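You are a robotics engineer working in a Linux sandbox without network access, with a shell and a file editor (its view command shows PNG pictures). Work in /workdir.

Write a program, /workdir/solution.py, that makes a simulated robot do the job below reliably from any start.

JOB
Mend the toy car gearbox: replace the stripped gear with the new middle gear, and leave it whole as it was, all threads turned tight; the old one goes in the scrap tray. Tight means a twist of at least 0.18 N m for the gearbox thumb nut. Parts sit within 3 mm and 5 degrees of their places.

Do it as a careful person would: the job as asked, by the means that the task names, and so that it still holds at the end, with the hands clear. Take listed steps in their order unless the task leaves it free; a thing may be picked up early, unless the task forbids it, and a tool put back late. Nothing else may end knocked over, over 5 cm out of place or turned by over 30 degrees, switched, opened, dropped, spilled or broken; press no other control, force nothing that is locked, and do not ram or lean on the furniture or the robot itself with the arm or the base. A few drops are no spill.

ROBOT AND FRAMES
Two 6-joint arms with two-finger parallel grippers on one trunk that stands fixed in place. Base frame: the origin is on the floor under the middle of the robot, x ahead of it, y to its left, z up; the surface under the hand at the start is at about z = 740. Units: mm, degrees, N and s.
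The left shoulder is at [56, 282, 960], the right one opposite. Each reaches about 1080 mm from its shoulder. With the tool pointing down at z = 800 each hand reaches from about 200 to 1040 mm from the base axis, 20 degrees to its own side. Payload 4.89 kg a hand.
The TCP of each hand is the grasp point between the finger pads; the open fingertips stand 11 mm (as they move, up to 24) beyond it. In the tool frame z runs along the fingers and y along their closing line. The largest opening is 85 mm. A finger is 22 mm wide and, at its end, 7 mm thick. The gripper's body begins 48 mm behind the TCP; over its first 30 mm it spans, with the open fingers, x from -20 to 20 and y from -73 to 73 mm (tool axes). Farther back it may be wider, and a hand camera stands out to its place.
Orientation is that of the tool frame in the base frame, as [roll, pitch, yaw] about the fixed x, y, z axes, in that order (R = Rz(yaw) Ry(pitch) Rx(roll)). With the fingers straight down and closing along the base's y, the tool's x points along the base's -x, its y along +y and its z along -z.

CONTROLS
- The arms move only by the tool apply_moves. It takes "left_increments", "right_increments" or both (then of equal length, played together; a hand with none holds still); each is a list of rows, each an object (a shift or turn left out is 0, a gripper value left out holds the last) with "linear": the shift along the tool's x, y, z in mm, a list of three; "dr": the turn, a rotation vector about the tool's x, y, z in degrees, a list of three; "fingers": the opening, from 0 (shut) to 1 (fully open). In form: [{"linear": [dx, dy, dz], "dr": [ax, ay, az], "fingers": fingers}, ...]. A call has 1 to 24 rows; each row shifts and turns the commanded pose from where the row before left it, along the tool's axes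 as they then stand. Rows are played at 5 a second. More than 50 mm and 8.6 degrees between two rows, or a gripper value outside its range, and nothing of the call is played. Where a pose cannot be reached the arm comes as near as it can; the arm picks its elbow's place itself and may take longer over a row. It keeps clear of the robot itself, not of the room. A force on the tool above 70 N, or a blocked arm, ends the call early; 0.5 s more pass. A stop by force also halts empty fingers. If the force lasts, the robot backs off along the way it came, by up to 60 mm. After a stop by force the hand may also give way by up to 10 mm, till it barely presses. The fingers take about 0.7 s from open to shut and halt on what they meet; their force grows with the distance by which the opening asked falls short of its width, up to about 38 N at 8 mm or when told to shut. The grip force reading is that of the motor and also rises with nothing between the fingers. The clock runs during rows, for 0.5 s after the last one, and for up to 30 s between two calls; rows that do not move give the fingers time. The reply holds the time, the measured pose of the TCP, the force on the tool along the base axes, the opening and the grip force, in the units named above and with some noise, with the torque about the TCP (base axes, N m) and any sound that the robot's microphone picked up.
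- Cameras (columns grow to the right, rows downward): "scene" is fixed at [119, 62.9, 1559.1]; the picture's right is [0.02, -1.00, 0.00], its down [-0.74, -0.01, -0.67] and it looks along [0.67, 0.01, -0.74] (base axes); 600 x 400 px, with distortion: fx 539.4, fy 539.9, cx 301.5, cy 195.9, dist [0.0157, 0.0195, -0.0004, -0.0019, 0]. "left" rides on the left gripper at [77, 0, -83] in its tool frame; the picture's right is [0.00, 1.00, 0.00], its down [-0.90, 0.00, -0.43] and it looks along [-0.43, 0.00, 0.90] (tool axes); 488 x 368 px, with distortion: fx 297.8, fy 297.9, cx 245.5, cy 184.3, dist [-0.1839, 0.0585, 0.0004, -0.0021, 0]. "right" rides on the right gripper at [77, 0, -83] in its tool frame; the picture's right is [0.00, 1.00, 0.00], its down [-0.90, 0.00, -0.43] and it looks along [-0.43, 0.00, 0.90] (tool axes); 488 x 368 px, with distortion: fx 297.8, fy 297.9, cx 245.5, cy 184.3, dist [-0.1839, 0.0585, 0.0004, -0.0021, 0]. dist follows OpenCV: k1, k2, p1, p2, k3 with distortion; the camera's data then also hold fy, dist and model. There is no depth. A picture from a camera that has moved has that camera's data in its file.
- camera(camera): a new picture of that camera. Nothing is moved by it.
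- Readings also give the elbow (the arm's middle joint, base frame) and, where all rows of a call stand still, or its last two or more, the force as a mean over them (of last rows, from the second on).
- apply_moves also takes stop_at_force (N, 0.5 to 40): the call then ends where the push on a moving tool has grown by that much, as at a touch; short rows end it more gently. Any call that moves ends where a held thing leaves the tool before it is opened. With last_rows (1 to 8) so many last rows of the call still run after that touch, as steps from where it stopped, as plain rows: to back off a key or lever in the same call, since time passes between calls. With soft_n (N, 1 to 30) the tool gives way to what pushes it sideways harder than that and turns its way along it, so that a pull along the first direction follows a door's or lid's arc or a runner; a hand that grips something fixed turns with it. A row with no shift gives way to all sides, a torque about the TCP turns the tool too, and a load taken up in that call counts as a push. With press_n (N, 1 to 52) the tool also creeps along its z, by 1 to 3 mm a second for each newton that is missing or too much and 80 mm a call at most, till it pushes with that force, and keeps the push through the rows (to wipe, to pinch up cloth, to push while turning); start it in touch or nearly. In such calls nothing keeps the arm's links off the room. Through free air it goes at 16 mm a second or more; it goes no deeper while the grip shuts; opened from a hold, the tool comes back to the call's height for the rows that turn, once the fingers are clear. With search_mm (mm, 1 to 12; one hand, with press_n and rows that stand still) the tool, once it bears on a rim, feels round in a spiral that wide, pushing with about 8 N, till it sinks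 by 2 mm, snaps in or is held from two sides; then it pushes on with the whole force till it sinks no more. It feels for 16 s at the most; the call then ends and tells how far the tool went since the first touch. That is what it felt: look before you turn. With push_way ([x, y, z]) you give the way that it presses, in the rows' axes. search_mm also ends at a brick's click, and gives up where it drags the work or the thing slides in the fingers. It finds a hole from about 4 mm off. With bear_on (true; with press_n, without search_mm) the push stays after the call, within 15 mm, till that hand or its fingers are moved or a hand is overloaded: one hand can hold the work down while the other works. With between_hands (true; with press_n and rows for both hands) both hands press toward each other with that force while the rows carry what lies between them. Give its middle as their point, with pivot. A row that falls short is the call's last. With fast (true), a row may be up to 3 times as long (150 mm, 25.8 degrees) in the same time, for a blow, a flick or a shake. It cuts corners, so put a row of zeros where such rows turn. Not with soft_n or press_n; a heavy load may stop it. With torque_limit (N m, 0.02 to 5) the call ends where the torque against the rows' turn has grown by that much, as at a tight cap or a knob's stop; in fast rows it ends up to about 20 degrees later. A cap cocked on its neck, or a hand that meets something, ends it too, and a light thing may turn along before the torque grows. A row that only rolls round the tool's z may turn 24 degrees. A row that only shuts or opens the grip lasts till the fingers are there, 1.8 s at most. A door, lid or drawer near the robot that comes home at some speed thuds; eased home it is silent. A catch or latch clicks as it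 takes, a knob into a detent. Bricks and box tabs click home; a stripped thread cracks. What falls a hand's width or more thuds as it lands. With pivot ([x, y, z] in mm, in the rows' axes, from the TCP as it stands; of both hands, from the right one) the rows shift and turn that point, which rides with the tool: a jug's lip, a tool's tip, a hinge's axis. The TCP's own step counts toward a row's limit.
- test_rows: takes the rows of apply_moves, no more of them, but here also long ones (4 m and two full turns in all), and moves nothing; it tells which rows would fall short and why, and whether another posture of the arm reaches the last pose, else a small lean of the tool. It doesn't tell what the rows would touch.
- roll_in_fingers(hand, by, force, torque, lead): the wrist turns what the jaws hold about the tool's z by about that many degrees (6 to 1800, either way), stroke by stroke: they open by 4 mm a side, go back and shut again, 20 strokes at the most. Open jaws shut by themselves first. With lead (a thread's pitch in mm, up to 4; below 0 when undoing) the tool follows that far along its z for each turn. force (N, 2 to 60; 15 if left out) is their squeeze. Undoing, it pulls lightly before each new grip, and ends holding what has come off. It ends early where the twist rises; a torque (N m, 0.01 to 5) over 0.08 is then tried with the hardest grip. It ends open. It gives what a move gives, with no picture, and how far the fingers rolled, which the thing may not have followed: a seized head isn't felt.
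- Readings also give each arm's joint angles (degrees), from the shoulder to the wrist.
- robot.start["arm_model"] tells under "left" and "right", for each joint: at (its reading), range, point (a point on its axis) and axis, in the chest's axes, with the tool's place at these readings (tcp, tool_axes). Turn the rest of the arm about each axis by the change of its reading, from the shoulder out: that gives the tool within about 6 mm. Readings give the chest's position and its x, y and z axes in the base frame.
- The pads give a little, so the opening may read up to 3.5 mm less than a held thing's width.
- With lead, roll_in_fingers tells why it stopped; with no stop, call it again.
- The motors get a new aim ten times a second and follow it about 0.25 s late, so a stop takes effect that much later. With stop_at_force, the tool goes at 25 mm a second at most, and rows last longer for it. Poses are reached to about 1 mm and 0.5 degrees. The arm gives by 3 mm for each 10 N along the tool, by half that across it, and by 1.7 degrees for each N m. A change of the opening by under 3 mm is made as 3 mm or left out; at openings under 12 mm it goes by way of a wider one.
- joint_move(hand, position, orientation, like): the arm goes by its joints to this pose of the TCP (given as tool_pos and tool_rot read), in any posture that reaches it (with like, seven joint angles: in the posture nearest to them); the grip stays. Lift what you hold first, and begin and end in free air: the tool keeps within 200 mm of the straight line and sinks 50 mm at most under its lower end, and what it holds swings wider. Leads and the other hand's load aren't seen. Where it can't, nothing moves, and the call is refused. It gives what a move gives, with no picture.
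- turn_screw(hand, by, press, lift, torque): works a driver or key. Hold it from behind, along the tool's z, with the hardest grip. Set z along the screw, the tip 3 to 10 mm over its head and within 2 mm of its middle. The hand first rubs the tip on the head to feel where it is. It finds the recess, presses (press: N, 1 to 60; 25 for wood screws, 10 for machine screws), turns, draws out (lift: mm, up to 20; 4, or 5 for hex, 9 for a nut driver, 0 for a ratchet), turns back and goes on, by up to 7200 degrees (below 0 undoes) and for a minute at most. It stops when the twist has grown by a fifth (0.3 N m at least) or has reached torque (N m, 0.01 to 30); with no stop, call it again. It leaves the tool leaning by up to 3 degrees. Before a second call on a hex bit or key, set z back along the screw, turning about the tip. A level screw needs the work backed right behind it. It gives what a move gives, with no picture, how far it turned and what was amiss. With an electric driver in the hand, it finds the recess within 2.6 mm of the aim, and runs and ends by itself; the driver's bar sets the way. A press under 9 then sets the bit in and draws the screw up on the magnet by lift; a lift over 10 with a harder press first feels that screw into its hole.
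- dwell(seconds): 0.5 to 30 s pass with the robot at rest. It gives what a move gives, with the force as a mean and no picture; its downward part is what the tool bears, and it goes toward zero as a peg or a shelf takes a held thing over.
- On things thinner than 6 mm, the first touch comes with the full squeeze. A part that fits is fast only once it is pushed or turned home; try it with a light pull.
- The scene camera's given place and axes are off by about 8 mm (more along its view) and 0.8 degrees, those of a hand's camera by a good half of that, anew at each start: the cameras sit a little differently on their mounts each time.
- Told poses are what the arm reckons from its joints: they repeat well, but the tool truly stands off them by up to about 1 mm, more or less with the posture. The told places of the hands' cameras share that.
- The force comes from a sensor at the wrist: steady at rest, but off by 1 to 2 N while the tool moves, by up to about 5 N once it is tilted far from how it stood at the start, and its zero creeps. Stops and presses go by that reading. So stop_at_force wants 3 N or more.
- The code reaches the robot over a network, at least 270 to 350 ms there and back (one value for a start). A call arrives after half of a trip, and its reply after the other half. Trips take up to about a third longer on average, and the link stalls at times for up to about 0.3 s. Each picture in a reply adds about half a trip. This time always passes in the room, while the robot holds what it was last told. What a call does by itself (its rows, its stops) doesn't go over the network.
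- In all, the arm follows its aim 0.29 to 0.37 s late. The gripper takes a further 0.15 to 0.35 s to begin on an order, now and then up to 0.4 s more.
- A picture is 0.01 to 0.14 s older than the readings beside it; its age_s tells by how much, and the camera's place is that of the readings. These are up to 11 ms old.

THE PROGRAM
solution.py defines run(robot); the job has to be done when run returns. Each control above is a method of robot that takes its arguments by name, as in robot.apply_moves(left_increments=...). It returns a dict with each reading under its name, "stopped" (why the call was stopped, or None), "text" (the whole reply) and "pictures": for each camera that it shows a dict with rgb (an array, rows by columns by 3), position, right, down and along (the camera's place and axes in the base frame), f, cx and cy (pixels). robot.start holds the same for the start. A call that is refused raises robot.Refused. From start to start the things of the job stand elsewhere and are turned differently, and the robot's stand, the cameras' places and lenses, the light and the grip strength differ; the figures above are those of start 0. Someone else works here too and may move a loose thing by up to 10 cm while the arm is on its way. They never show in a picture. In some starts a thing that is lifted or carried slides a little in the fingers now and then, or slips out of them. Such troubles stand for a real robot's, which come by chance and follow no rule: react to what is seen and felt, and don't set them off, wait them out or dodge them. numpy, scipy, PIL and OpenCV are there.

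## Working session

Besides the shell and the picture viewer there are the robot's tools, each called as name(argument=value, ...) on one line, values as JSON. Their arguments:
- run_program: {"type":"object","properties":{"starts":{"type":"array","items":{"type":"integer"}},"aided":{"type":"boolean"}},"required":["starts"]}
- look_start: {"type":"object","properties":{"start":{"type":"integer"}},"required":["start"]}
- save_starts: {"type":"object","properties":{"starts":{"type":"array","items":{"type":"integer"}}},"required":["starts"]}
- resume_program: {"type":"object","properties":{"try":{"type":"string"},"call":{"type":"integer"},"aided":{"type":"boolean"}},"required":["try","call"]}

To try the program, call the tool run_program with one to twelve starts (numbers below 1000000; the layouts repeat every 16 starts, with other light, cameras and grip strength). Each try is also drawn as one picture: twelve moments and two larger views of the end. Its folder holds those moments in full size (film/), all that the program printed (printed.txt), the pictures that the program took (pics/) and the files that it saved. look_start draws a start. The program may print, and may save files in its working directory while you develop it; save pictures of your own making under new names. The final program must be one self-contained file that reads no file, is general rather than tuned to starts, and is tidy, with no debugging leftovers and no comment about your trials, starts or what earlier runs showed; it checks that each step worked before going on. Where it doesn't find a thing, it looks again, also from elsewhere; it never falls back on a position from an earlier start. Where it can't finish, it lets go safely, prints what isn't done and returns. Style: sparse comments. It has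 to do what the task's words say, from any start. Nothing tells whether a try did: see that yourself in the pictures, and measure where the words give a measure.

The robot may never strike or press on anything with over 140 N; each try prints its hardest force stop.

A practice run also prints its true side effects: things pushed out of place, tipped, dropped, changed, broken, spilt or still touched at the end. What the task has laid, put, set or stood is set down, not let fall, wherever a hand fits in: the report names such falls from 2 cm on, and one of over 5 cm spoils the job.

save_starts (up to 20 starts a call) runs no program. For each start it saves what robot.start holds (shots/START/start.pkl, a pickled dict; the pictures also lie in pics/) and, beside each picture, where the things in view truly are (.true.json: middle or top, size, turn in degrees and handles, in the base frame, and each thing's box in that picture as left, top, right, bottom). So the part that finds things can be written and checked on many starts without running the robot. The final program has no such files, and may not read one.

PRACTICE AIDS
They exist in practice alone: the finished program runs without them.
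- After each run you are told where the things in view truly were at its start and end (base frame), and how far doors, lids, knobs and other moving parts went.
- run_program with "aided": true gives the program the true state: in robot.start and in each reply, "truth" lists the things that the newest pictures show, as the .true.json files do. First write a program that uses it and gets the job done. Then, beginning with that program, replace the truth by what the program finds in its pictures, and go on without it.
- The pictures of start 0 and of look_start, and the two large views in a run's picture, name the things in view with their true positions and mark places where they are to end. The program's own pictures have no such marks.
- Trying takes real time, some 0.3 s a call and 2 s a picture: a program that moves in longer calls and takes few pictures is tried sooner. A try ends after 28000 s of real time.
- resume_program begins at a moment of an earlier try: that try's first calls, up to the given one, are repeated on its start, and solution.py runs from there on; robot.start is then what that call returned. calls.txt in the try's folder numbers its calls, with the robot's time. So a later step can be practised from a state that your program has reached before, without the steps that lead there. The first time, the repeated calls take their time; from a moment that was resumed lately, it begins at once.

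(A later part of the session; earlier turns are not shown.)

View /tmp/m1.png

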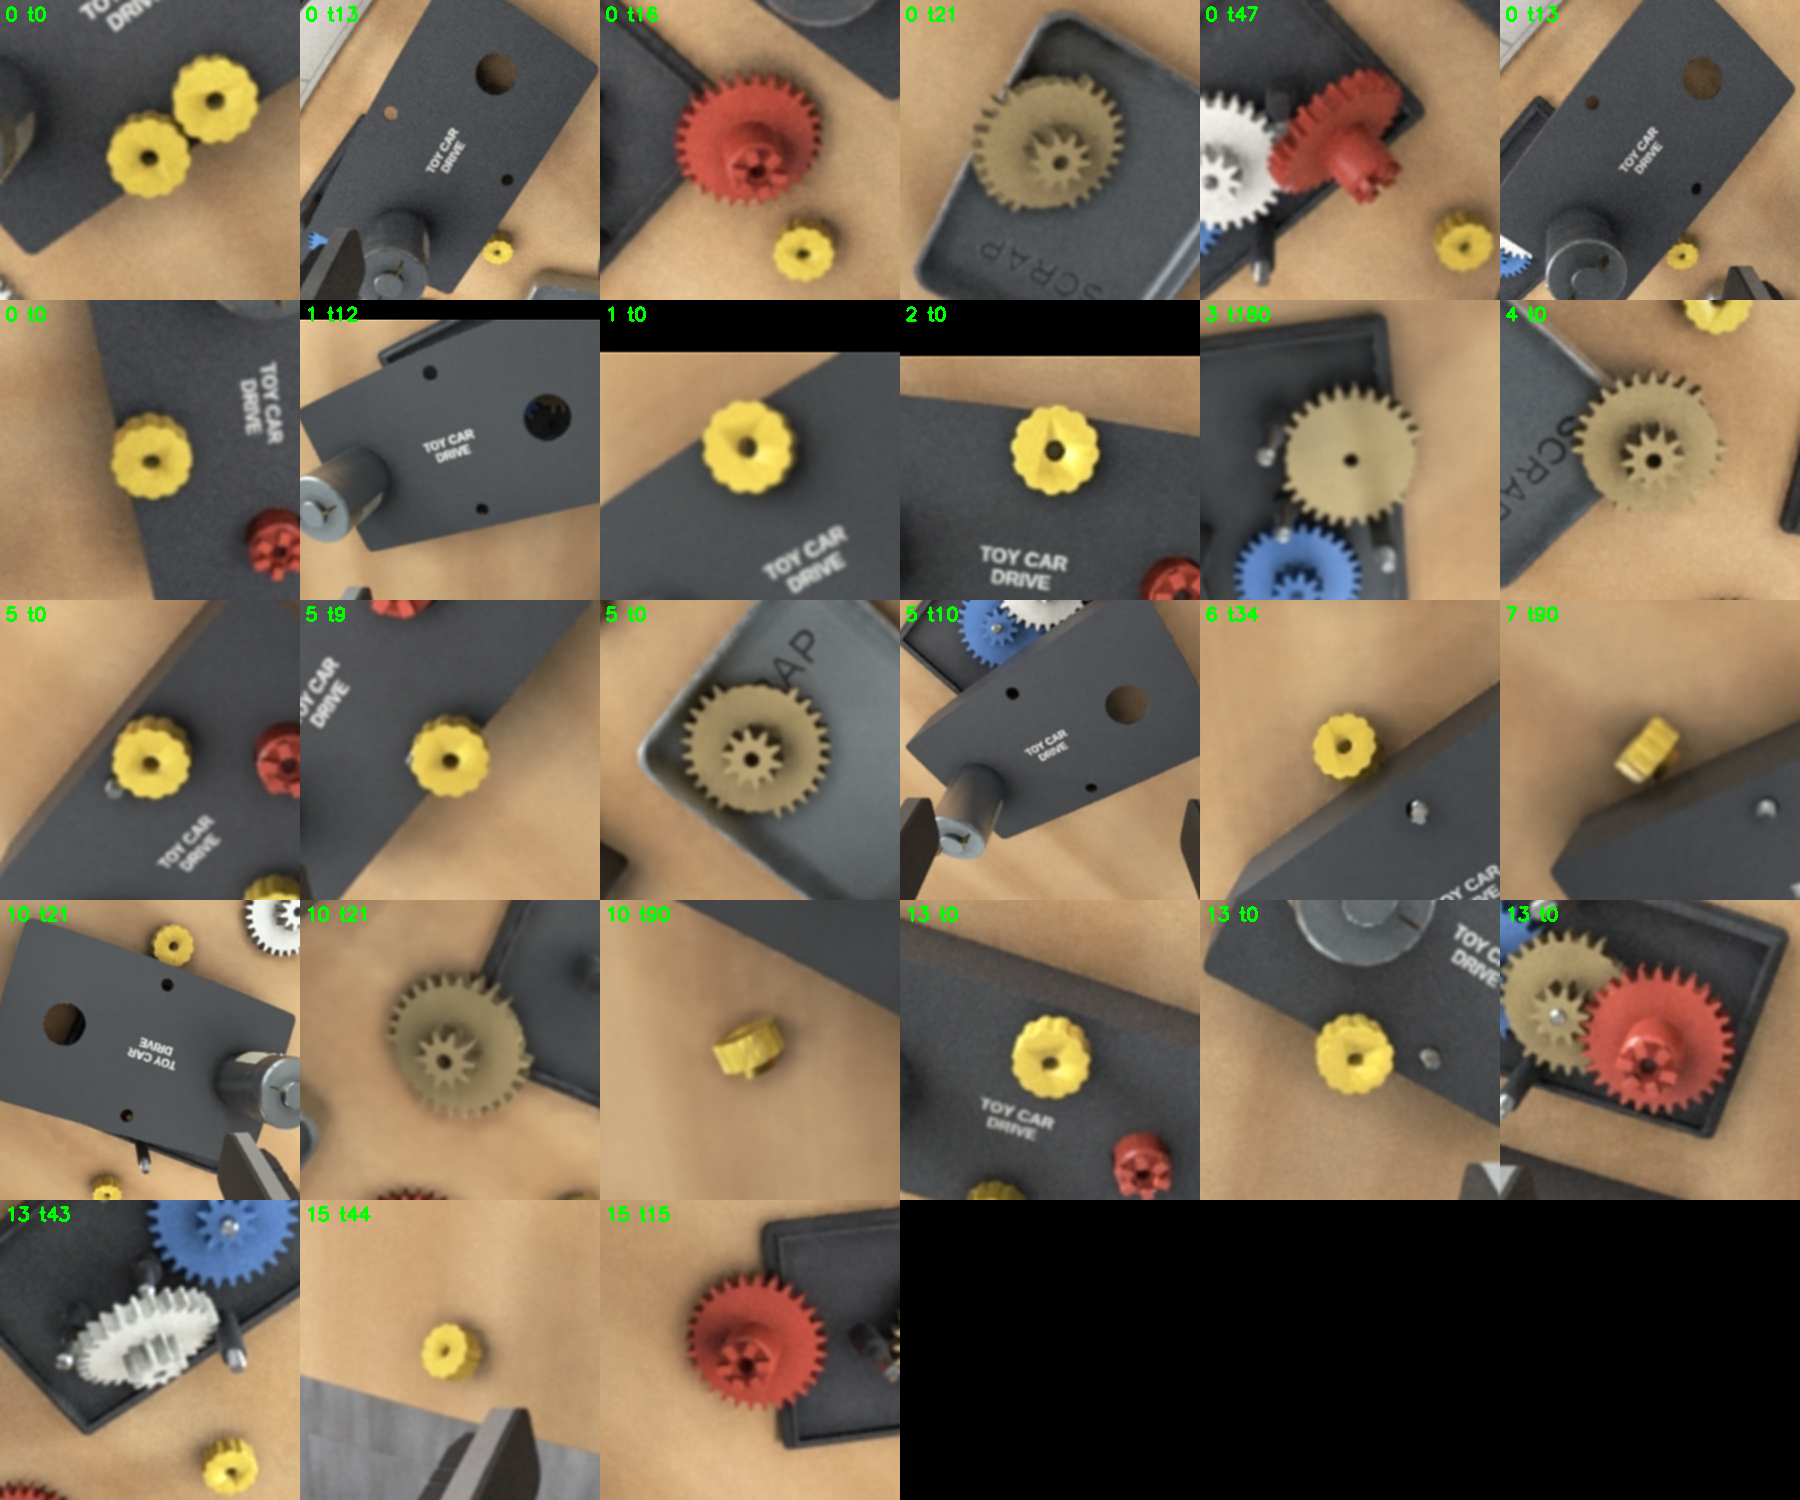

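```bash
cd /workdir && wc -l src/*.py && cat src/a_head.py src/b_hand.py
```

```text
   90 src/a_head.py
  187 src/b_hand.py
   82 src/c_view.py
  122 src/d_models.py
  158 src/e_fit.py
  117 src/f_bench.py
  564 src/g_job.py
   44 src/y_hooks.py
   47 src/z_debug.py
 1411 total
"""Replace the stripped middle gear of the toy car gearbox. Units: mm, degrees, N."""
from dataclasses import dataclass

import cv2
import numpy as np
from scipy import ndimage
from scipy.spatial.transform import Rotation

TABLE = 740.0
UP = np.array([0.0, 0.0, 1.0])


class Trouble(Exception):
    """The job cannot go on."""


class Setback(Exception):
    """A step failed and can be tried again."""


def wrap(angle, period=360.0):
    return (angle + period / 2) % period - period / 2


def way(yaw):
    yaw = np.radians(yaw)
    return np.stack([np.cos(yaw), np.sin(yaw)], -1)


def turned(rotvec):
    return Rotation.from_rotvec(rotvec, degrees=True).as_matrix()


def rotvec(axes):
    return Rotation.from_matrix(axes).as_rotvec(degrees=True)


def down(yaw):
    """Axes of a tool that points down, with its camera toward yaw."""
    c, s = way(yaw)
    return np.array([[c, s, 0], [s, -c, 0], [0, 0, -1.0]])


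def lean_of(axes):
    """The turn that takes the upright onto the line of these axes' z."""
    z = axes[:, 2] * (1 if axes[2, 2] >= 0 else -1)
    return np.degrees(np.cross(UP, z) / np.sinc(np.arccos(min(z[2], 1)) / np.pi))


def yaw_of(axes):
    x, y, _ = turned(-lean_of(axes)) @ axes[:, 0]
    return np.degrees(np.arctan2(y, x))


def at(xy, z):
    xy = np.asarray(xy, float)[..., :2]
    return np.concatenate([xy, np.broadcast_to(np.asarray(z, float)[..., None], xy.shape[:-1] + (1,))], -1)


def apart(a, b):
    return np.linalg.norm(np.asarray(a)[..., :2] - np.asarray(b)[..., :2], axis=-1)


@dataclass
class Pose:
    """A frame, or a stack of frames."""
    origin: np.ndarray
    axes: np.ndarray

    @staticmethod
    def flat(xy, yaw, z=TABLE):
        return Pose(at(xy, z), turned(UP * yaw))

    @property
    def yaw(self):
        return yaw_of(self.axes)

    @property
    def tilt(self):
        return np.degrees(np.arccos(np.clip(self.axes[2, 2], -1, 1)))

    def place(self, points):
        return np.asarray(points, float) @ self.axes.swapaxes(-1, -2) + (self.origin[:, None] if self.origin.ndim > 1 else self.origin)

    def inverse(self):
        return Pose(-self.origin @ self.axes, self.axes.T)

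    def __matmul__(self, other):
        return Pose(self.place(other.origin), self.axes @ other.axes)



# ---------------------------------------------------------------- arms

UPPER_ARM, FOREARM, WRIST_ASIDE, WRIST_OUT, WRIST_UP, SHOULDER_Z = 425.0, 392.0, 134.0, 100.0, 242.0, 960.0
WRIST_RANGE = 168.0
STRETCH = 45.0  # reach gained by leaning the tool outward
DIRECTIONS = np.arange(-120, 121, 2.0)
FULL_GAP = 85.0
GIVE = np.array([0.15, 0.15, 0.3])  # mm per N


class Hand:
    """One arm, pointing down. Rows add to the commanded pose, so that pose is tracked here."""

    def __init__(self, robot, name):
        self.robot, self.name, self.reply = robot, name, robot.start
        self.side = 1 if name == 'left' else -1
        self.base = np.array(robot.start['arm_model'][name]['point'][0][:2], float)
        self.aim, self.aim_axes = self.pose.origin, self.pose.axes
        self.lean = np.zeros(3)
        self.limits = np.full(len(DIRECTIONS), 1000.0)  # reach in each direction that keeps the elbow off tall things
        self.mount = np.zeros(6)  # how the camera sits off its told place
        self.calibrated = False
        self.load = None
        self.idle_force = np.zeros(3)

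    def read(self, key):
        return np.array(self.reply[f'{self.name}_{key}'], float)

    @property
    def pose(self):
        return Pose(self.read('tool_pos'), Rotation.from_euler('xyz', self.read('tool_rot'), degrees=True).as_matrix())

    @property
    def yaw(self):
        return yaw_of(self.aim_axes)

    @property
    def gap(self):
        return float(self.read('finger_gap'))

    @property
    def force(self):
        return self.read('mean force' if f'{self.name}_mean force' in self.reply else 'wrist_force')

    @property
    def push(self):
        """How hard the tool presses down; negative while it pulls up."""
        return self.force[2] - self.idle_force[2]

    @property
    def twist(self):
        return self.read('ft_torque')[2]

    def heading(self, point):
        """Direction of the arm's plane when the tool is at point."""
        d = np.asarray(point)[..., :2] - self.base
        aside = np.arcsin(np.minimum(WRIST_ASIDE / np.linalg.norm(d, axis=-1), 1))
        return np.degrees(np.arctan2(d[..., 1], d[..., 0]) + self.side * aside)

    def wrist(self, point, yaw):
        return wrap(yaw - 180 - self.heading(point))

    def wrist_yaw(self, point, wrist):
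        return self.heading(point) + 180 + wrist

    def radius(self, point):
        """How far from its base the arm holds the tool upright, at the point's height and in its direction."""
        out = np.sqrt((UPPER_ARM + FOREARM - 8) ** 2 - (point[..., 2] + WRIST_UP - SHOULDER_Z) ** 2)
        direction = np.degrees(np.arctan2(point[..., 1] - self.base[1], point[..., 0] - self.base[0]))
        return np.minimum(np.hypot(out + WRIST_OUT, WRIST_ASIDE), np.interp(direction, DIRECTIONS, self.limits))

    def spare(self, point, z=830.0):
        """Reach to spare at point; negative where it is too far or too near."""
        r = apart(point, self.base)
        return np.minimum(self.radius(at(point, z)) - r, r - 300)

    def within_reach(self, point, stretch=0.0):
        d = point[:2] - self.base
        return at(self.base + d * min(1, (self.radius(point) + stretch) / np.linalg.norm(d)), point[2])

    def lean_at(self, point):
        """The tool's lean at point: the one asked for, and outward where the arm is too short."""
        under_wrist = at(point + turned(self.lean) @ UP * WRIST_UP, point[2])
        short = max(apart(under_wrist, self.base) - self.radius(under_wrist) - 3, 0)
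        return self.lean + np.cross(at(way(self.heading(point)), 0), UP) * np.degrees(short / WRIST_UP)

    def pose_at(self, point, yaw):
        return Pose(point, turned(self.lean_at(point)) @ down(yaw))

    def underside(self, tool):
        """Points along the bottom of the upper arm, and of the forearm and wrist, for this pose of the tool."""
        bend = tool.place([0, 0, -WRIST_UP])
        ahead = at(way(self.heading(bend)), 0)
        inward = self.side * np.cross(ahead, UP)
        shoulder = at(self.base, SHOULDER_Z)
        out, up = (bend - shoulder) @ ahead - WRIST_OUT, bend[2] - SHOULDER_Z
        far = np.hypot(out, up)
        rise = np.arctan2(up, out) + np.arccos(min((UPPER_ARM ** 2 + far ** 2 - FOREARM ** 2) / (2 * UPPER_ARM * far), 1))
        elbow = shoulder + UPPER_ARM * (np.cos(rise) * ahead + np.sin(rise) * UP)
        wrist = shoulder + out * ahead + up * UP
        upper = np.vstack([np.linspace(shoulder, elbow, 24) + 138 * inward, np.linspace(elbow, elbow + 138 * inward, 5)])
        lower = np.vstack([np.linspace(elbow, wrist, 20), np.linspace(wrist, wrist + WRIST_ASIDE * inward, 5)])
        belly = [-UP] + [0.9 * d - 0.55 * UP for d in (ahead, -ahead, inward, -inward)]
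        return [np.vstack([axis + radius * d for d in belly]) for axis, radius in ((upper, 88), (lower, 58))]

    def play(self, rows, **options):
        """Play rows in as few calls as possible. Returns why the arm stopped early, if it did."""
        for first in range(0, len(rows), 24):
            chunk = rows[first:first + 24]
            self.reply = self.robot.apply_moves(**{f'{self.name}_increments': chunk}, **options)
            self.track(chunk)
            if self.load and self.gap < self.load.width - 6:
                part = self.unload()
                part.astray = True
                raise Setback(f'the {part.name} slipped out of the fingers')
            if self.reply['stopped']:
                return self.reply['stopped']
        return None

    def unload(self):
        part, self.load = self.load, None
        pose, part.grip = self.pose @ part.grip, None
        part.pose = Pose.flat(pose.origin, pose.yaw)
        return part

    def track(self, rows):
        position, axes = self.pose.origin - GIVE * (self.force - self.idle_force), self.pose.axes
        path = [(self.aim, self.aim_axes)]
        for row in rows:
            p, r = path[-1]
            shift, turn = np.array(row.get('linear', [0, 0, 0])), np.array(row.get('dr', [0, 0, 0]))
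            shares = np.linspace(0, 1, 41)[1:] if self.reply['stopped'] else [1]
            path += [(p + r @ shift * k, r @ turned(turn * k)) for k in shares]
        p, r = path[-1]
        if self.reply['stopped']:
            p, r = min(path, key=lambda q: np.linalg.norm(q[0] - position) + np.linalg.norm(rotvec(q[1].T @ axes)))
        shift, turn = position - p, rotvec(r.T @ axes)
        self.aim = p + shift * (1 if np.linalg.norm(shift) > 2.5 else 0.2)
        self.aim_axes = r @ turned(turn * (1 if np.linalg.norm(turn) > 2.5 else 0.2))

    def go(self, *stops, step=40.0, gap=None, still=1, **options):
        """Straight lines through stops, each a (point, yaw)."""
        p, r, rows = self.aim, self.aim_axes, []
        first = np.r_[p, self.wrist_yaw(p, self.wrist(p, self.yaw)), lean_of(r)]
        for point, yaw in stops:
            wrist = np.clip(self.wrist(point, yaw), -WRIST_RANGE - 4, WRIST_RANGE + 4)
            last = np.r_[point, self.wrist_yaw(point, wrist), self.lean_at(point)]
            n = int(np.ceil(max(np.linalg.norm((last - first)[:3]) / step, np.linalg.norm((last - first)[3:]) / 8, 1e-3)))
            for stop in np.linspace(first, last, n + 1)[1:]:
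                q, axes = stop[:3], turned(stop[4:]) @ down(stop[3])
                rows.append({'linear': (r.T @ (q - p)).tolist(), 'dr': rotvec(r.T @ axes).tolist()})
                p, r = q, axes
            first = last
        if gap is not None:
            rows[0]['fingers'] = gap / FULL_GAP
        return self.play(rows + [{}] * still, **options)

    def shift(self, by, **options):
        return self.go((self.aim + by, self.yaw), **options)

    def feel(self, by, step=2.0):
        """Shift by that much, or till something is touched."""
        return self.shift(by, step=step, still=2, stop_at_force=4)

    def steer(self, grip, target):
        """Bring what sits at grip in the tool's frame over the target pose, correcting by the readings."""
        for gain in (1, 1, 0.6):
            now = self.pose @ grip
            turn = wrap(target.yaw - now.yaw)
            if apart(now.origin, target.origin) < 0.35 and abs(turn) < 0.3:
                break
            aim = at(target.origin + turned(UP * turn) @ (self.aim - now.origin), self.aim[2])
            self.go((self.aim + gain * (aim - self.aim), self.yaw + gain * turn), step=10)

    def look(self):
        return View(self, self.robot.camera(camera=self.name)['pictures'][self.name])

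    def fingers(self, gap):
        self.play([{'fingers': gap / FULL_GAP}, {}, {}])


def roll_rows(angle, step=24.0):
    """Rows that turn the tool clockwise as seen from above."""
    n = int(np.ceil(abs(angle) / step))
    return [{'dr': [0, 0, float(angle / n)]} for _ in range(n)]
```

```bash
cd /workdir && cat src/g_job.py
```

```text
# ---------------------------------------------------------------- the job

HIGH = 1150.0
SURVEYS = [[(480, 330, 90), (430, 90, 180), (730, 110, 90)], [(620, 300, 180), (600, 0, 135), (760, 300, 45)]]
HOVER = 42.0
PITCH = 1.0
THREAD = 2160.0  # a nut's turn between its seat and the end of its stud
TIGHT = 0.27  # N m: well over the twist asked for, as it eases off after each step


class Job:
    def __init__(self, robot):
        self.hands = [Hand(robot, name) for name in ('left', 'right')]
        self.views = [View(hand, robot.start['pictures'][hand.name]) for hand in self.hands]
        outline, disc = oblong(178, 104, 4), circle(30)
        pegs = [(circle(6, stud), 53) for stud in STUDS] + [(circle(5, DRIVE_PIN), 52), (circle(5, MIDDLE_PIN), 42)]
        gear = dict(blocks=[(disc, 8), (circle(12), 20)], handle=(0, 0, 34), width=23, opening=36, turns=range(18, 360, 36))
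        self.box = Part('gearbox', CLOSED_BOX, [(outline, 12), (disc + FIRST_PIN, 32), *pegs])
        self.tray = Part('scrap tray', TRAY, [(oblong(105, 130, 10), 22)])
        self.new = Part('new gear', NEW_GEAR, seat=at(MIDDLE_PIN, 18), **gear)
        self.old = Part('stripped gear', OLD_GEAR, seat=at(MIDDLE_PIN, 18), seated=True, **gear)
        self.drive = Part('drive gear', DRIVE_GEAR, [(disc, 8), (circle(11), 32)], (0, 0, 35), 21, 36, range(0, 360, 15),
                          seat=at(DRIVE_PIN, 28), seated=True)
        self.cover = Part('cover', COVER, [(outline, 39), (circle(19, MOTOR), 98)], (*MOTOR, 72), 36.5, 58, range(0, 360, 15),
                          seat=at((0, 0), 6), seated=True)
        self.nuts = [Part('thumb nut', NUT, [(circle(13), 17)], (0, 0, 30), 25.5, 40, range(0, 360, 15),
                          seat=at(stud, 45), seated=True) for stud in STUDS]
        self.loose = [self.cover, self.new, self.old, self.drive, *self.nuts]
        self.parts = [self.box, self.tray, *self.loose]
        self.bench = self.leaflet = self.main = None
        self.busy = list(self.hands)

    @property
    def assembly(self):
        return [self.box] + [part for part in self.loose if part.seated]

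    # ---- moving

    def withdraw(self, hand):
        hand.lean = np.zeros(3)
        clear = hand.within_reach(at(hand.aim, max(hand.aim[2], 900)), STRETCH)
        hand.go((clear, hand.yaw), (hand.within_reach(at(hand.aim, HIGH)), hand.yaw), (at((400, 520 * hand.side), HIGH), 180))
        self.busy = [other for other in self.busy if other is not hand]

    def use(self, hand):
        for other in self.busy:
            if other is not hand:
                self.withdraw(other)
        self.busy = [hand]
        return hand

    def hand_for(self, *points):
        """The main hand if it reaches all the points, else the other if that does, else the one nearer to the first."""
        for hand in sorted(self.hands, key=lambda hand: hand is not self.main):
            if min(map(hand.spare, points)) > 0:
                return hand
        return max(self.hands, key=lambda hand: hand.spare(points[0]))

    def travel(self, hand, goal, yaw, gap=None):
        """Go to goal over everything in the way; a load is carried low."""
        start = self.use(hand).aim
        first, last = (hand.wrist_yaw(p, hand.wrist(p, a)) for p, a in ((start, hand.yaw), (goal, yaw)))
        n = int(max(apart(start, goal) / 12, abs(last - first) / 7.5)) + 2
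        points, yaws = np.linspace(start, goal, n), np.linspace(first, last, n)
        stride = 1 if hand.load or abs(last - first) / n > 2.5 else 3
        gaps = hand.gap if hand.load else np.linspace(0, max(gap or 0, hand.gap), 4)
        need = ndimage.maximum_filter1d(self.bench.lowest(hand, zip(points, yaws), gaps) + 11, 2 * stride + 1)
        if hand.load:
            run = apart(points, start)
            points[:, 2] = np.maximum(start[2] - run, goal[2] - run[::-1])
        z = np.maximum(points[:, 2], np.minimum(np.maximum.accumulate(need), np.maximum.accumulate(need[::-1])[::-1]))
        stops = [(hand.within_reach(at(point, height), STRETCH), a) for point, height, a in zip(points, z, yaws)]
        if hand.go(*stops[:-1:stride], stops[-1], step=15 if hand.load else 40, gap=gap):
            raise Setback(f'the {hand.name} arm was stopped on its way')

    def best_yaw(self, hand, point, yaws, gap, without=(), liked=None):
        """Of the yaws, one that the wrist allows and that leaves room at point, near the liked (yaw, period)."""
        yaws = np.array([yaw for yaw in yaws if abs(hand.wrist(point, yaw)) < WRIST_RANGE - 10])
        room = point[2] - self.bench.lowest(hand, [(point, yaw) for yaw in yaws], gap, without)
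        effort = abs(hand.wrist(point, yaws) - hand.wrist(hand.aim, hand.yaw)) / 400
        if liked:
            effort = effort + abs(wrap(yaws - liked[0], liked[1])) / 15
        return yaws[np.argmax(np.minimum(room, 4) * 3 - effort)]

    # ---- seeing

    def seat_of(self, part):
        return self.box.pose @ Pose(part.seat, np.eye(3))

    def found(self, part, pose):
        part.pose, part.astray = pose, False
        if part is self.box:
            for seated in self.assembly[1:]:
                seated.pose = self.seat_of(seated)

    def survey(self):
        wanted = [(self.box, FAR_BOX, np.arange(0, 360, 5)), (self.new, FAR_GEAR, [0]), (self.tray, TRAY, np.arange(0, 180, 5))]
        middle, span = np.array([650.0, 0]), (420, 480)
        for stands, enough in zip(SURVEYS, (0.55, 0.42)):
            for hand in self.hands:
                self.use(hand).go((hand.within_reach(at(hand.aim, HIGH)), hand.yaw))
                for x, y, yaw in stands:
                    hand.go((hand.within_reach(at((x, y * hand.side), HIGH)), yaw * hand.side))
                    self.views.append(hand.look())
            seen = {part: search(self.views, model, middle, span, 4, yaws) for part, model, yaws in wanted}
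            missing = [part.name for part, (_, score) in seen.items() if score < enough]
            if not missing:
                break
        else:
            raise Trouble(f'found no {" and no ".join(missing)}')
        for part, (pose, _) in seen.items():
            self.found(part, pose)
        leaflet, score = search(self.views, LEAFLET, middle, span, 6, np.arange(0, 360, 2))
        self.leaflet = leaflet if score > 0.28 else None
        self.bench = Bench(self.views, self.parts, self.leaflet)
        for hand in self.hands:
            hand.limits = self.bench.reach_limits(hand)
        self.main = max(self.hands, key=lambda hand: min(hand.spare(part.pose.place(part.handle)) for part in self.assembly[1:]))
        self.bench = Bench(self.views + self.calibrate(self.main), self.parts, self.leaflet)
        self.box.model = COVERED_BOX

    def views_round(self, hand, middle, yaws, heights):
        """Pictures of a place from several sides."""
        views = []
        wrists = sorted(np.clip(hand.wrist(middle, yaws), -WRIST_RANGE, WRIST_RANGE))
        for wrist, z in zip(wrists[::-1] if hand.wrist(hand.aim, hand.yaw) > 0 else wrists, heights):
            self.travel(hand, hand.within_reach(at(middle, z)), hand.wrist_yaw(middle, wrist), FULL_GAP)
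            views.append(hand.look())
        return views

    def calibrate(self, hand):
        """Learn how the hand's camera sits, from four sides of the gearbox."""
        for rise in (0, 0, 60):
            was, model = self.box.pose, self.box.model
            views = self.views_round(hand, was.origin, was.yaw + np.arange(0, 360, 90), rise + np.array([870, 930] * 2))
            pose, score = search(views, model, was.origin, 130, 2, np.arange(0, 360, 3))
            if score > 0.3 and apart(pose.origin, was.origin) < 40:
                fitted, share = fit(views, model, pose, reaches=(16, 10, 6, 3, 2), mount=(5, 5, 5, 0.6, 0.6, 0.6))
                if share > 0.45:
                    self.found(self.box, fitted)
                    hand.calibrated = True
                    return views
                hand.mount = np.zeros(6)
            if score > 0.3:
                self.found(self.box, pose)
        raise Trouble(f'could not calibrate the {hand.name} camera')

    def guesses(self, views, part, span, heights=(TABLE,)):
        """The best match of the part's patches near where it was."""
        turn = min(span, 90) if part.model.edges[0].shade in ('dark', 'grey') else 0
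        yaws, places = part.pose.yaw + steps(turn, 3), self.bench.places_for(part)
        return max((search(views, part.model, part.pose.origin, span, 2, yaws, z, places) for z in heights), key=lambda hit: hit[1])

    def spot(self, views, part, span=12):
        """Tells whether the part lies level on the table near where it was, and notes exactly where."""
        starts = self.guesses(views, part, span)[0], Pose.flat(part.pose.origin, part.pose.yaw)
        pose, share = max((refine(views, part.model, start) for start in starts), key=lambda hit: hit[1])
        if share > 0.36:
            self.found(part, pose)
        return share > 0.36

    def look_about(self, hand, part):
        """Find a part that is not where it was. If it does not lie level on the table, it stays astray."""
        hand.lean, part.astray = np.zeros(3), True
        if not hand.calibrated:
            self.calibrate(hand)
        for z, span in ((900, 130), (900, 130), (1020, 300), (900, 130), (1120, 450), (900, 130)):
            was = part.pose.origin
            views = self.views_round(hand, was, hand.wrist_yaw(was, np.array([-120, 0, 120]) + z % 100), [z] * 3)
            if self.spot(views, part, span):
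                return
            pose, score = self.guesses(views, part, span, TABLE + np.arange(0, 55, 9) if part.width else (TABLE,))
            if score > 0.3:
                part.pose = pose
                if part.width and z < 1000 and apart(pose.origin, was) < 35:
                    part.pose = tumble(views, part.model, pose)[0]
                    return
        raise Trouble(f'lost sight of the {part.name}')

    def look_down(self, hand, part):
        point, yaw = hand.within_reach(at(part.pose.origin, TABLE + 135)), part.pose.yaw
        self.travel(hand, point, self.best_yaw(hand, point, yaw + np.arange(0, 360, 45), FULL_GAP, liked=(yaw, part.model.period)), FULL_GAP)
        return hand.look()

    def inspect(self, hand, part):
        """Find the gearbox or the tray again."""
        for _ in range(3):
            view = self.look_down(hand, part)
            if self.spot([view], part):
                break
            self.look_about(hand, part)
        return view

    def look_past_load(self, hand):
        """A picture with the load masked out. Measures how far the load has slid down, and the cover also tipped."""
        view, part = hand.look(), hand.load
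        tips = part is self.cover
        pads = view.tool @ Pose(UP * (3 if tips else 18), np.eye(3))
        slides = spread(z=np.arange(-2.0, 8), pitch=steps(12, 1.5) if tips else 0)
        pose = best(contrast, [view], part.model, view.tool @ part.grip, slides, pads)[0]
        freedom = 0.5, 0.5, 1, 0.2, 1 if tips else 0.2, 2 if part.model.period else 0
        pose = fit([view], part.model, pose, freedom, pads, (3, 2, 2))[0]
        part.grip = view.tool.inverse() @ pose
        view.hide(pose.place(part.corners), 4)
        return view

    # ---- taking and putting

    def hover(self, hand, part):
        """Bring the open fingers over the part's handle, along its axis. Returns their turn against the part."""
        if not hand.calibrated:
            self.calibrate(hand)
        handle, lean = part.pose.place(part.handle), lean_of(part.pose.axes)
        if hand.spare(handle) < -STRETCH:
            raise Setback(f'the {part.name} is out of reach')
        hand.lean = lean * min(1, 30 / max(part.pose.tilt, 1))
        liked = (part.pose.yaw, 360) if part is self.cover else (part.pose.yaw, 180) if part.seated else None
        gap = part.opening + 12 * part.astray
        yaw = self.best_yaw(hand, handle, part.pose.yaw + np.array(part.turns), gap, self.assembly if part.seated else [part], liked)
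        self.travel(hand, handle + part.pose.axes[:, 2] * HOVER, yaw, gap)
        return yaw

    def take_hold(self, hand, part):
        """Find the part, come down round it and shut the fingers."""
        target = self.box if part.seated else part
        for _ in range(4):
            yaw = self.hover(hand, part)
            if part.astray or self.spot([hand.look()], target):
                break
            self.look_about(hand, target)
            if part.astray:
                raise Setback(f'the {part.name} does not lie level')
        turn = min(part.turns, key=lambda turn: abs(wrap(part.pose.yaw + turn - yaw)))
        handle, axis = part.pose.place(part.handle), part.pose.axes[:, 2]
        hand.go((handle + axis * min((hand.aim - handle) @ axis, HOVER), part.pose.yaw + turn), step=15, still=2)
        hand.idle_force = hand.force
        if not hand.feel(handle + 14 * axis - hand.aim, step=5):
            hand.steer(part.grip_at(turn), Pose(part.pose.origin + 14 * axis, part.pose.axes))
            hand.feel(-(18 if part.astray else 14) * axis, step=3)
        if (hand.pose.origin - handle) @ axis < (9 if part.astray else 3.5):
            hand.fingers(0)
            if abs(hand.gap - part.width) < 2.8:
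                return
        self.lose_hold(hand, part)

    def lose_hold(self, hand, part):
        hand.fingers(part.opening + 8)
        hand.shift(UP * HOVER)
        if not (part.seated and part.model is NUT and part.undone < THREAD - 360):
            part.seated, part.astray = False, True
        raise Setback(f'the fingers did not get hold of the {part.name}')

    def lift(self, hand, part):
        grip = hand.pose.inverse() @ part.pose
        grip.origin[1] -= grip.place(part.handle)[1]
        part.grip, part.seated, hand.load = grip, False, part
        if part is self.cover:
            self.box.model = OPEN_BOX
        clear = self.bench.lowest(hand, [(hand.aim, hand.yaw)], hand.gap)[0] + 11
        if hand.go((at(hand.aim, max(clear, hand.aim[2] + 8)), hand.yaw), step=6):
            raise Trouble(f'the {part.name} does not come up')
        hand.lean = np.zeros(3)

    def let_go(self, hand):
        part = hand.unload()
        part.astray = False
        hand.fingers(part.opening)
        hand.shift(UP * HOVER, step=15)

    def bring(self, hand, target, above):
        """Carry the load till it hangs that far above the target pose, or higher if things are in the way."""
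        yaw = target.yaw + hand.yaw - (Pose(hand.aim, hand.aim_axes) @ hand.load.grip).yaw
        offset = hand.pose_at(target.place(hand.load.handle), yaw).axes @ hand.load.grip.origin
        self.travel(hand, target.origin - offset + UP * above, yaw)

    def touch_down(self, hand, target):
        """Lower the load onto the target pose. Returns how far above it the load came to rest."""
        def above():
            return (hand.pose @ hand.load.grip).origin[2] - target.origin[2]
        hand.feel(-UP * (above() + 5))
        return above()

    def free_spot(self, hands, part, near, yaws):
        """A pose on the bare table, near that point, where the hands can put the part and take it again."""
        room = self.bench.room([part])
        if part.model is NUT and self.cover.seated:
            kept = self.free_spot(hands, self.cover, self.box.pose.origin, self.box.pose.yaw + steps(90, 15))
            room = np.minimum(room, ndimage.distance_transform_edt(~covered(kept, self.cover.blocks[0][0])) * CELL)
        places = CELLS[::2, ::2][room[::2, ::2] > 20]
        lanes = np.vstack([np.linspace(self.box.pose.origin, other.pose.origin, 12) for other in (self.new, self.tray)])
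        off_lane = ndimage.distance_transform_edt(~np.any([apart(CELLS, point) < 10 for point in lanes], 0)) * CELL
        options = []
        for yaw in yaws:
            axes = turned(UP * yaw)[:2, :2]
            under = cells_of(places[:, None] + part.footprint @ axes.T)
            margin, lane = room[under].min(1), off_lane[under].min(1)
            spare = np.min([hand.spare(places + axes @ part.handle[:2], 850) for hand in hands], 0)
            cost = (apart(places, near) + abs(yaw - np.median(yaws)) + 5 * np.maximum(38 - margin, 0)
                    + 1.5 * np.maximum(35 - lane, 0) + 2 * np.maximum(40 - spare, 0) + 1e6 * ((margin < 15) | (spare < 0)))
            options += [(cost[k], Pose.flat(places[k], yaw)) for k in np.argsort(cost)[:60:4] if cost[k] < 1e6]
        for _, pose in sorted(options, key=lambda option: option[0]):
            tool = pose @ (part.grip or part.grip_at(0)).inverse()
            if (abs(hands[0].wrist(tool.origin, tool.yaw)) < WRIST_RANGE - 10
                    and self.bench.lowest(hands[0], [(tool.origin, tool.yaw)], part.opening, [part])[0] < tool.origin[2] + 25):
                return pose
        raise Trouble(f'no room on the table for the {part.name}')

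    def set_aside(self, hand, *other_hands):
        """Put the load on the table, where those hands reach it too."""
        part = hand.load
        for attempt in range(3):
            now = hand.pose @ part.grip
            target = self.free_spot([hand, *other_hands], part, now.origin, now.yaw + steps(90, 15 if part is self.cover else 45))
            self.bring(hand, target, 14)
            if self.touch_down(hand, target) < 15 or attempt == 2:
                return self.let_go(hand)
            self.bench.bare &= ~covered(target, part.blocks[0][0])
            hand.shift(UP * 15)

    def fetch(self, part, goal):
        """Take the part with a hand that also reaches goal, passing it over the table if need be."""
        handle = part.pose.place(part.handle)
        hand, giver = self.hand_for(goal, handle), self.hand_for(handle)
        if hand.spare(handle) < 0 and giver is not hand:
            self.take_hold(giver, part)
            self.lift(giver, part)
            self.set_aside(giver, hand)
        self.take_hold(hand, part)
        self.lift(hand, part)
        return hand

    # ---- threads

    def free_arc(self, hand):
        """The wrist angles between which the hand can turn on the spot."""
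        wrists = steps(WRIST_RANGE, 6)
        stops = [(hand.aim, hand.wrist_yaw(hand.aim, wrist)) for wrist in wrists]
        arcs, count = ndimage.label(hand.aim[2] - self.bench.lowest(hand, stops, 36, self.assembly) > 8)
        if not count:
            raise Trouble('no room to turn the thumb nut')
        free = wrists[arcs == arcs[np.argmin(abs(wrists - hand.wrist(hand.aim, hand.yaw)) + 1e3 * (arcs == 0))]]
        return free[0], free[-1]

    def regrip(self, hand, nut, wrist, push):
        """Open, swing the wrist to that angle, shut on the nut and press down. Returns the twist while open."""
        centre = self.seat_of(nut).place(nut.handle) + UP * PITCH * np.clip(nut.undone, 0, THREAD) / 360
        shift = hand.aim_axes.T @ (centre - hand.aim)
        hand.play([{'linear': (shift * UP).tolist()}, {'fingers': 34 / FULL_GAP}, {'linear': (shift * (1 - UP)).tolist()},
                   *roll_rows(hand.wrist(hand.aim, hand.yaw) - wrist), {}, {}])
        hand.idle_force, twist = hand.force, hand.twist
        hand.play([{'fingers': 0}, {'linear': [0, 0, float(push * GIVE[2])]}, {}, {}])
        if abs(hand.gap - nut.width) > 2.8:
            self.lose_hold(hand, nut)
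        return twist

    def unscrew(self, hand, nut):
        """Undo the nut in long strokes of the wrist; ends holding it over its stud."""
        low, high = self.free_arc(hand)
        while nut.undone < THREAD + 1500:
            turn = high - low
            self.regrip(hand, nut, low, -turn / 360 * PITCH / GIVE[2] / 2 if nut.undone else 13)
            if not nut.undone:
                # Pressed down, the gearbox does not turn with the nut while that is tight.
                hand.play(roll_rows(-48, 6) + [{'linear': [0, 0, float(-14 * GIVE[2])]}])
                turn -= 48
            hand.play(roll_rows(-turn))
            nut.undone += high - low
            if nut.undone > THREAD + 200:
                hand.shift(UP * 4, step=2, still=3)
                if hand.push > -1.6:
                    nut.pose = Pose.flat(hand.pose.origin, 0, hand.pose.origin[2] - nut.handle[2])
                    return
                hand.shift(-UP * 4, step=2)
        raise Trouble('the thumb nut does not come off')

    def run_down(self, hand, nut):
        """Turn the nut down its stud till it meets the cover."""
        low, high = self.free_arc(hand)
        while nut.undone > -1200:
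            self.regrip(hand, nut, high, 5)
            quick = np.clip(nut.undone - 100, 0, high - low)
            for turn, step in ((quick, 24), (high - low - quick, 5)):
                before = hand.wrist(hand.aim, hand.yaw)
                stopped = turn and hand.play(roll_rows(turn, step), torque_limit=0.12 if step > 5 else 0.09)
                nut.undone -= before - hand.wrist(hand.aim, hand.yaw)
                if stopped:
                    return
        nut.undone = THREAD
        self.lose_hold(hand, nut)

    def tighten(self, hand, nut):
        """Press the gearbox to the table through the nut, and turn in small steps till the twist is there."""
        low, high = self.free_arc(hand)
        for push in (15, 18, 21):
            zero = self.regrip(hand, nut, min(high, max(hand.wrist(hand.aim, hand.yaw), low + 80)), push)
            for _ in range(8):
                hand.play(roll_rows(8, 4))
                if hand.twist - zero >= TIGHT:
                    hand.play([{}, {}, {'linear': [0, 0, -2]}])
                    hand.fingers(nut.opening)
                    hand.shift(UP * HOVER, step=15)
                    return
        raise Setback('the thumb nut does not get tight')

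    # ---- steps

    def remove(self, part):
        if part.seated:
            hand = self.hand_for(part.pose.place(part.handle))
            self.take_hold(hand, part)
            if part.model is NUT:
                self.unscrew(hand, part)
            self.lift(hand, part)
            self.set_aside(hand)

    def scrapped(self):
        x, y, z = self.tray.pose.inverse().place(self.old.pose.origin)
        return abs(x) < 28 and abs(y) < 40 and z < 12 and self.old.pose.tilt < 20

    def scrap(self):
        if self.scrapped():
            return
        hand = self.fetch(self.old, self.tray.pose.origin)
        point = hand.within_reach(at(self.tray.pose.origin, TABLE + 40), STRETCH)
        self.travel(hand, point + UP * 40, self.best_yaw(hand, point, range(0, 360, 15), self.old.opening, [self.tray]))
        self.spot([self.look_past_load(hand)], self.tray, 110)
        target = Pose.flat(self.tray.pose.origin, (hand.pose @ self.old.grip).yaw, TABLE + 4)
        self.bring(hand, target, 0)
        if self.touch_down(hand, target) > 12:
            hand.shift(UP * 15)
            raise Setback('the stripped gear does not go into the tray')
        self.let_go(hand)
        view = self.inspect(hand, self.tray)
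        self.old.pose, score = self.guesses([view], self.old, 30, (TABLE + 4,))
        if score < 0.4 or not self.scrapped():
            self.old.astray = True
            raise Setback('the stripped gear is not in the tray')

    def aligned_seat(self, hand, part):
        """The part's seat, turned in any way that looks the same and suits the hand."""
        seat = self.seat_of(part)
        if part is self.cover:
            return seat
        turns = np.arange(0, 360, TOOTH if part.model.period else 15)
        if part is self.new:
            turns = turns[abs(wrap(turns, 36)) < 6]
        offset = (hand.pose @ part.grip).yaw - hand.pose.yaw
        yaw = self.best_yaw(hand, seat.place(part.handle), seat.yaw + turns - offset, part.opening, self.assembly,
                            (seat.yaw, 180) if part.model.period else None)
        return Pose.flat(seat.origin, yaw + offset, seat.origin[2])

    def put_in(self, part):
        """Bring the part to its seat in the gearbox. Returns the hand, which still holds it."""
        hand = self.fetch(part, self.seat_of(part).place(part.handle))
        rests = PITCH * THREAD / 360 if part.model is NUT else 0
        for offset in ((0, 0), (0, 0), *circle(1.2, n=4)):
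            self.bring(hand, self.aligned_seat(hand, part), 0)
            view = self.look_past_load(hand)
            if (hand.pose @ part.grip).tilt > 4.5:
                raise Setback(f'the {part.name} has tilted in the fingers')
            if part is not self.cover:
                self.spot([view], self.box)
            target = self.aligned_seat(hand, part)
            target.origin[:2] += offset
            hand.steer(part.grip, target)
            above = self.touch_down(hand, target) - rests
            if -2.5 < above < 2.8:
                return hand
            hand.go((at(hand.aim, view.tool.origin[2]), hand.yaw), step=6)
            if above < 0:
                break
        raise Setback(f'the {part.name} does not go into its place')

    def install(self, part):
        hand = self.put_in(part)
        self.let_go(hand)
        yaw, part.pose = part.pose.yaw, self.seat_of(part)
        if part is self.cover:
            seat = self.box.pose
            pose, share = fit([self.look_down(hand, self.box)], COVERED_BOX, seat, (20, 20, 10, 10, 10, 20), reaches=(8, 5, 3, 2))
        else:
            view, seat = self.inspect(hand, self.box), self.seat_of(part)
            pose, share = refine([view], part.model, Pose.flat(seat.origin, yaw, seat.origin[2]))
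        if share < 0.36 or apart(pose.origin, seat.origin) > 4 or abs(pose.origin - seat.origin)[2] > 2.5 or pose.tilt > 2.5:
            part.astray = True
            raise Setback(f'the {part.name} does not sit in its place')
        part.seated = True
        if part is self.cover:
            self.box.model = COVERED_BOX

    def screw_on(self, nut):
        if nut.seated:
            hand = self.hand_for(nut.pose.origin)
            self.take_hold(hand, nut)
        else:
            hand = self.put_in(nut)
            hand.unload()
            nut.seated, nut.undone = True, THREAD
        self.run_down(hand, nut)
        if nut.undone > 360:
            raise Setback('the thumb nut binds before its seat')
        self.tighten(hand, nut)
        nut.undone = 0.0
        self.inspect(hand, self.box)

    def tidy(self):
        """After a setback: empty the hands, put what has fallen on the bare table and find the gearbox again."""
        self.free_hands()
        for part in self.loose:
            if part.astray:
                self.look_about(self.hand_for(part.pose.origin), part)
                crowded = self.bench.room([part])[cells_of(part.pose.place(at(part.footprint, 0)))].min() < 10
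                if (part.astray or crowded) and not (part is self.old and self.scrapped()):
                    hand = self.hand_for(part.pose.place(part.handle))
                    self.take_hold(hand, part)
                    self.lift(hand, part)
                    self.set_aside(hand)
                part.astray = False
        self.inspect(self.main, self.box)

    def free_hands(self):
        for hand in self.busy:
            if hand.load:
                self.set_aside(hand)
            elif hand.aim[2] < 870:
                hand.fingers(max(hand.gap, 40))
                hand.shift(UP * HOVER)
            hand.lean = np.zeros(3)

    def persist(self, step, *args):
        """Do a step, and again after each setback."""
        for attempt in range(9):
            try:
                if attempt:
                    self.tidy()
                return step(*args)
            except Setback as setback:
                print(f'{setback}; trying again')
        raise Trouble('too many setbacks')


def run(robot):
    job = Job(robot)
    plan = [('find the parts', job.survey),
            *((f'take off the {part.name}', job.persist, job.remove, part) for part in (*job.nuts, job.cover, job.drive)),
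            ('put the stripped gear in the scrap tray', job.persist, job.scrap),
            *((f'fit the {part.name}', job.persist, job.install, part) for part in (job.new, job.drive, job.cover)),
            *(('screw the thumb nut tight', job.persist, job.screw_on, nut) for nut in job.nuts)]
    try:
        while plan:
            _, step, *args = plan[0]
            step(*args)
            plan.pop(0)
    except (Trouble, Setback, robot.Refused) as trouble:
        print(f'Stopped: {trouble}. Not done: {"; ".join(name for name, *_ in plan)}.')
        try:
            job.free_hands()
        except (Trouble, Setback, robot.Refused) as trouble:
            print(f'Could not set the load down: {trouble}.')
    for hand in job.busy:
        if not hand.load:
            job.withdraw(hand)
```

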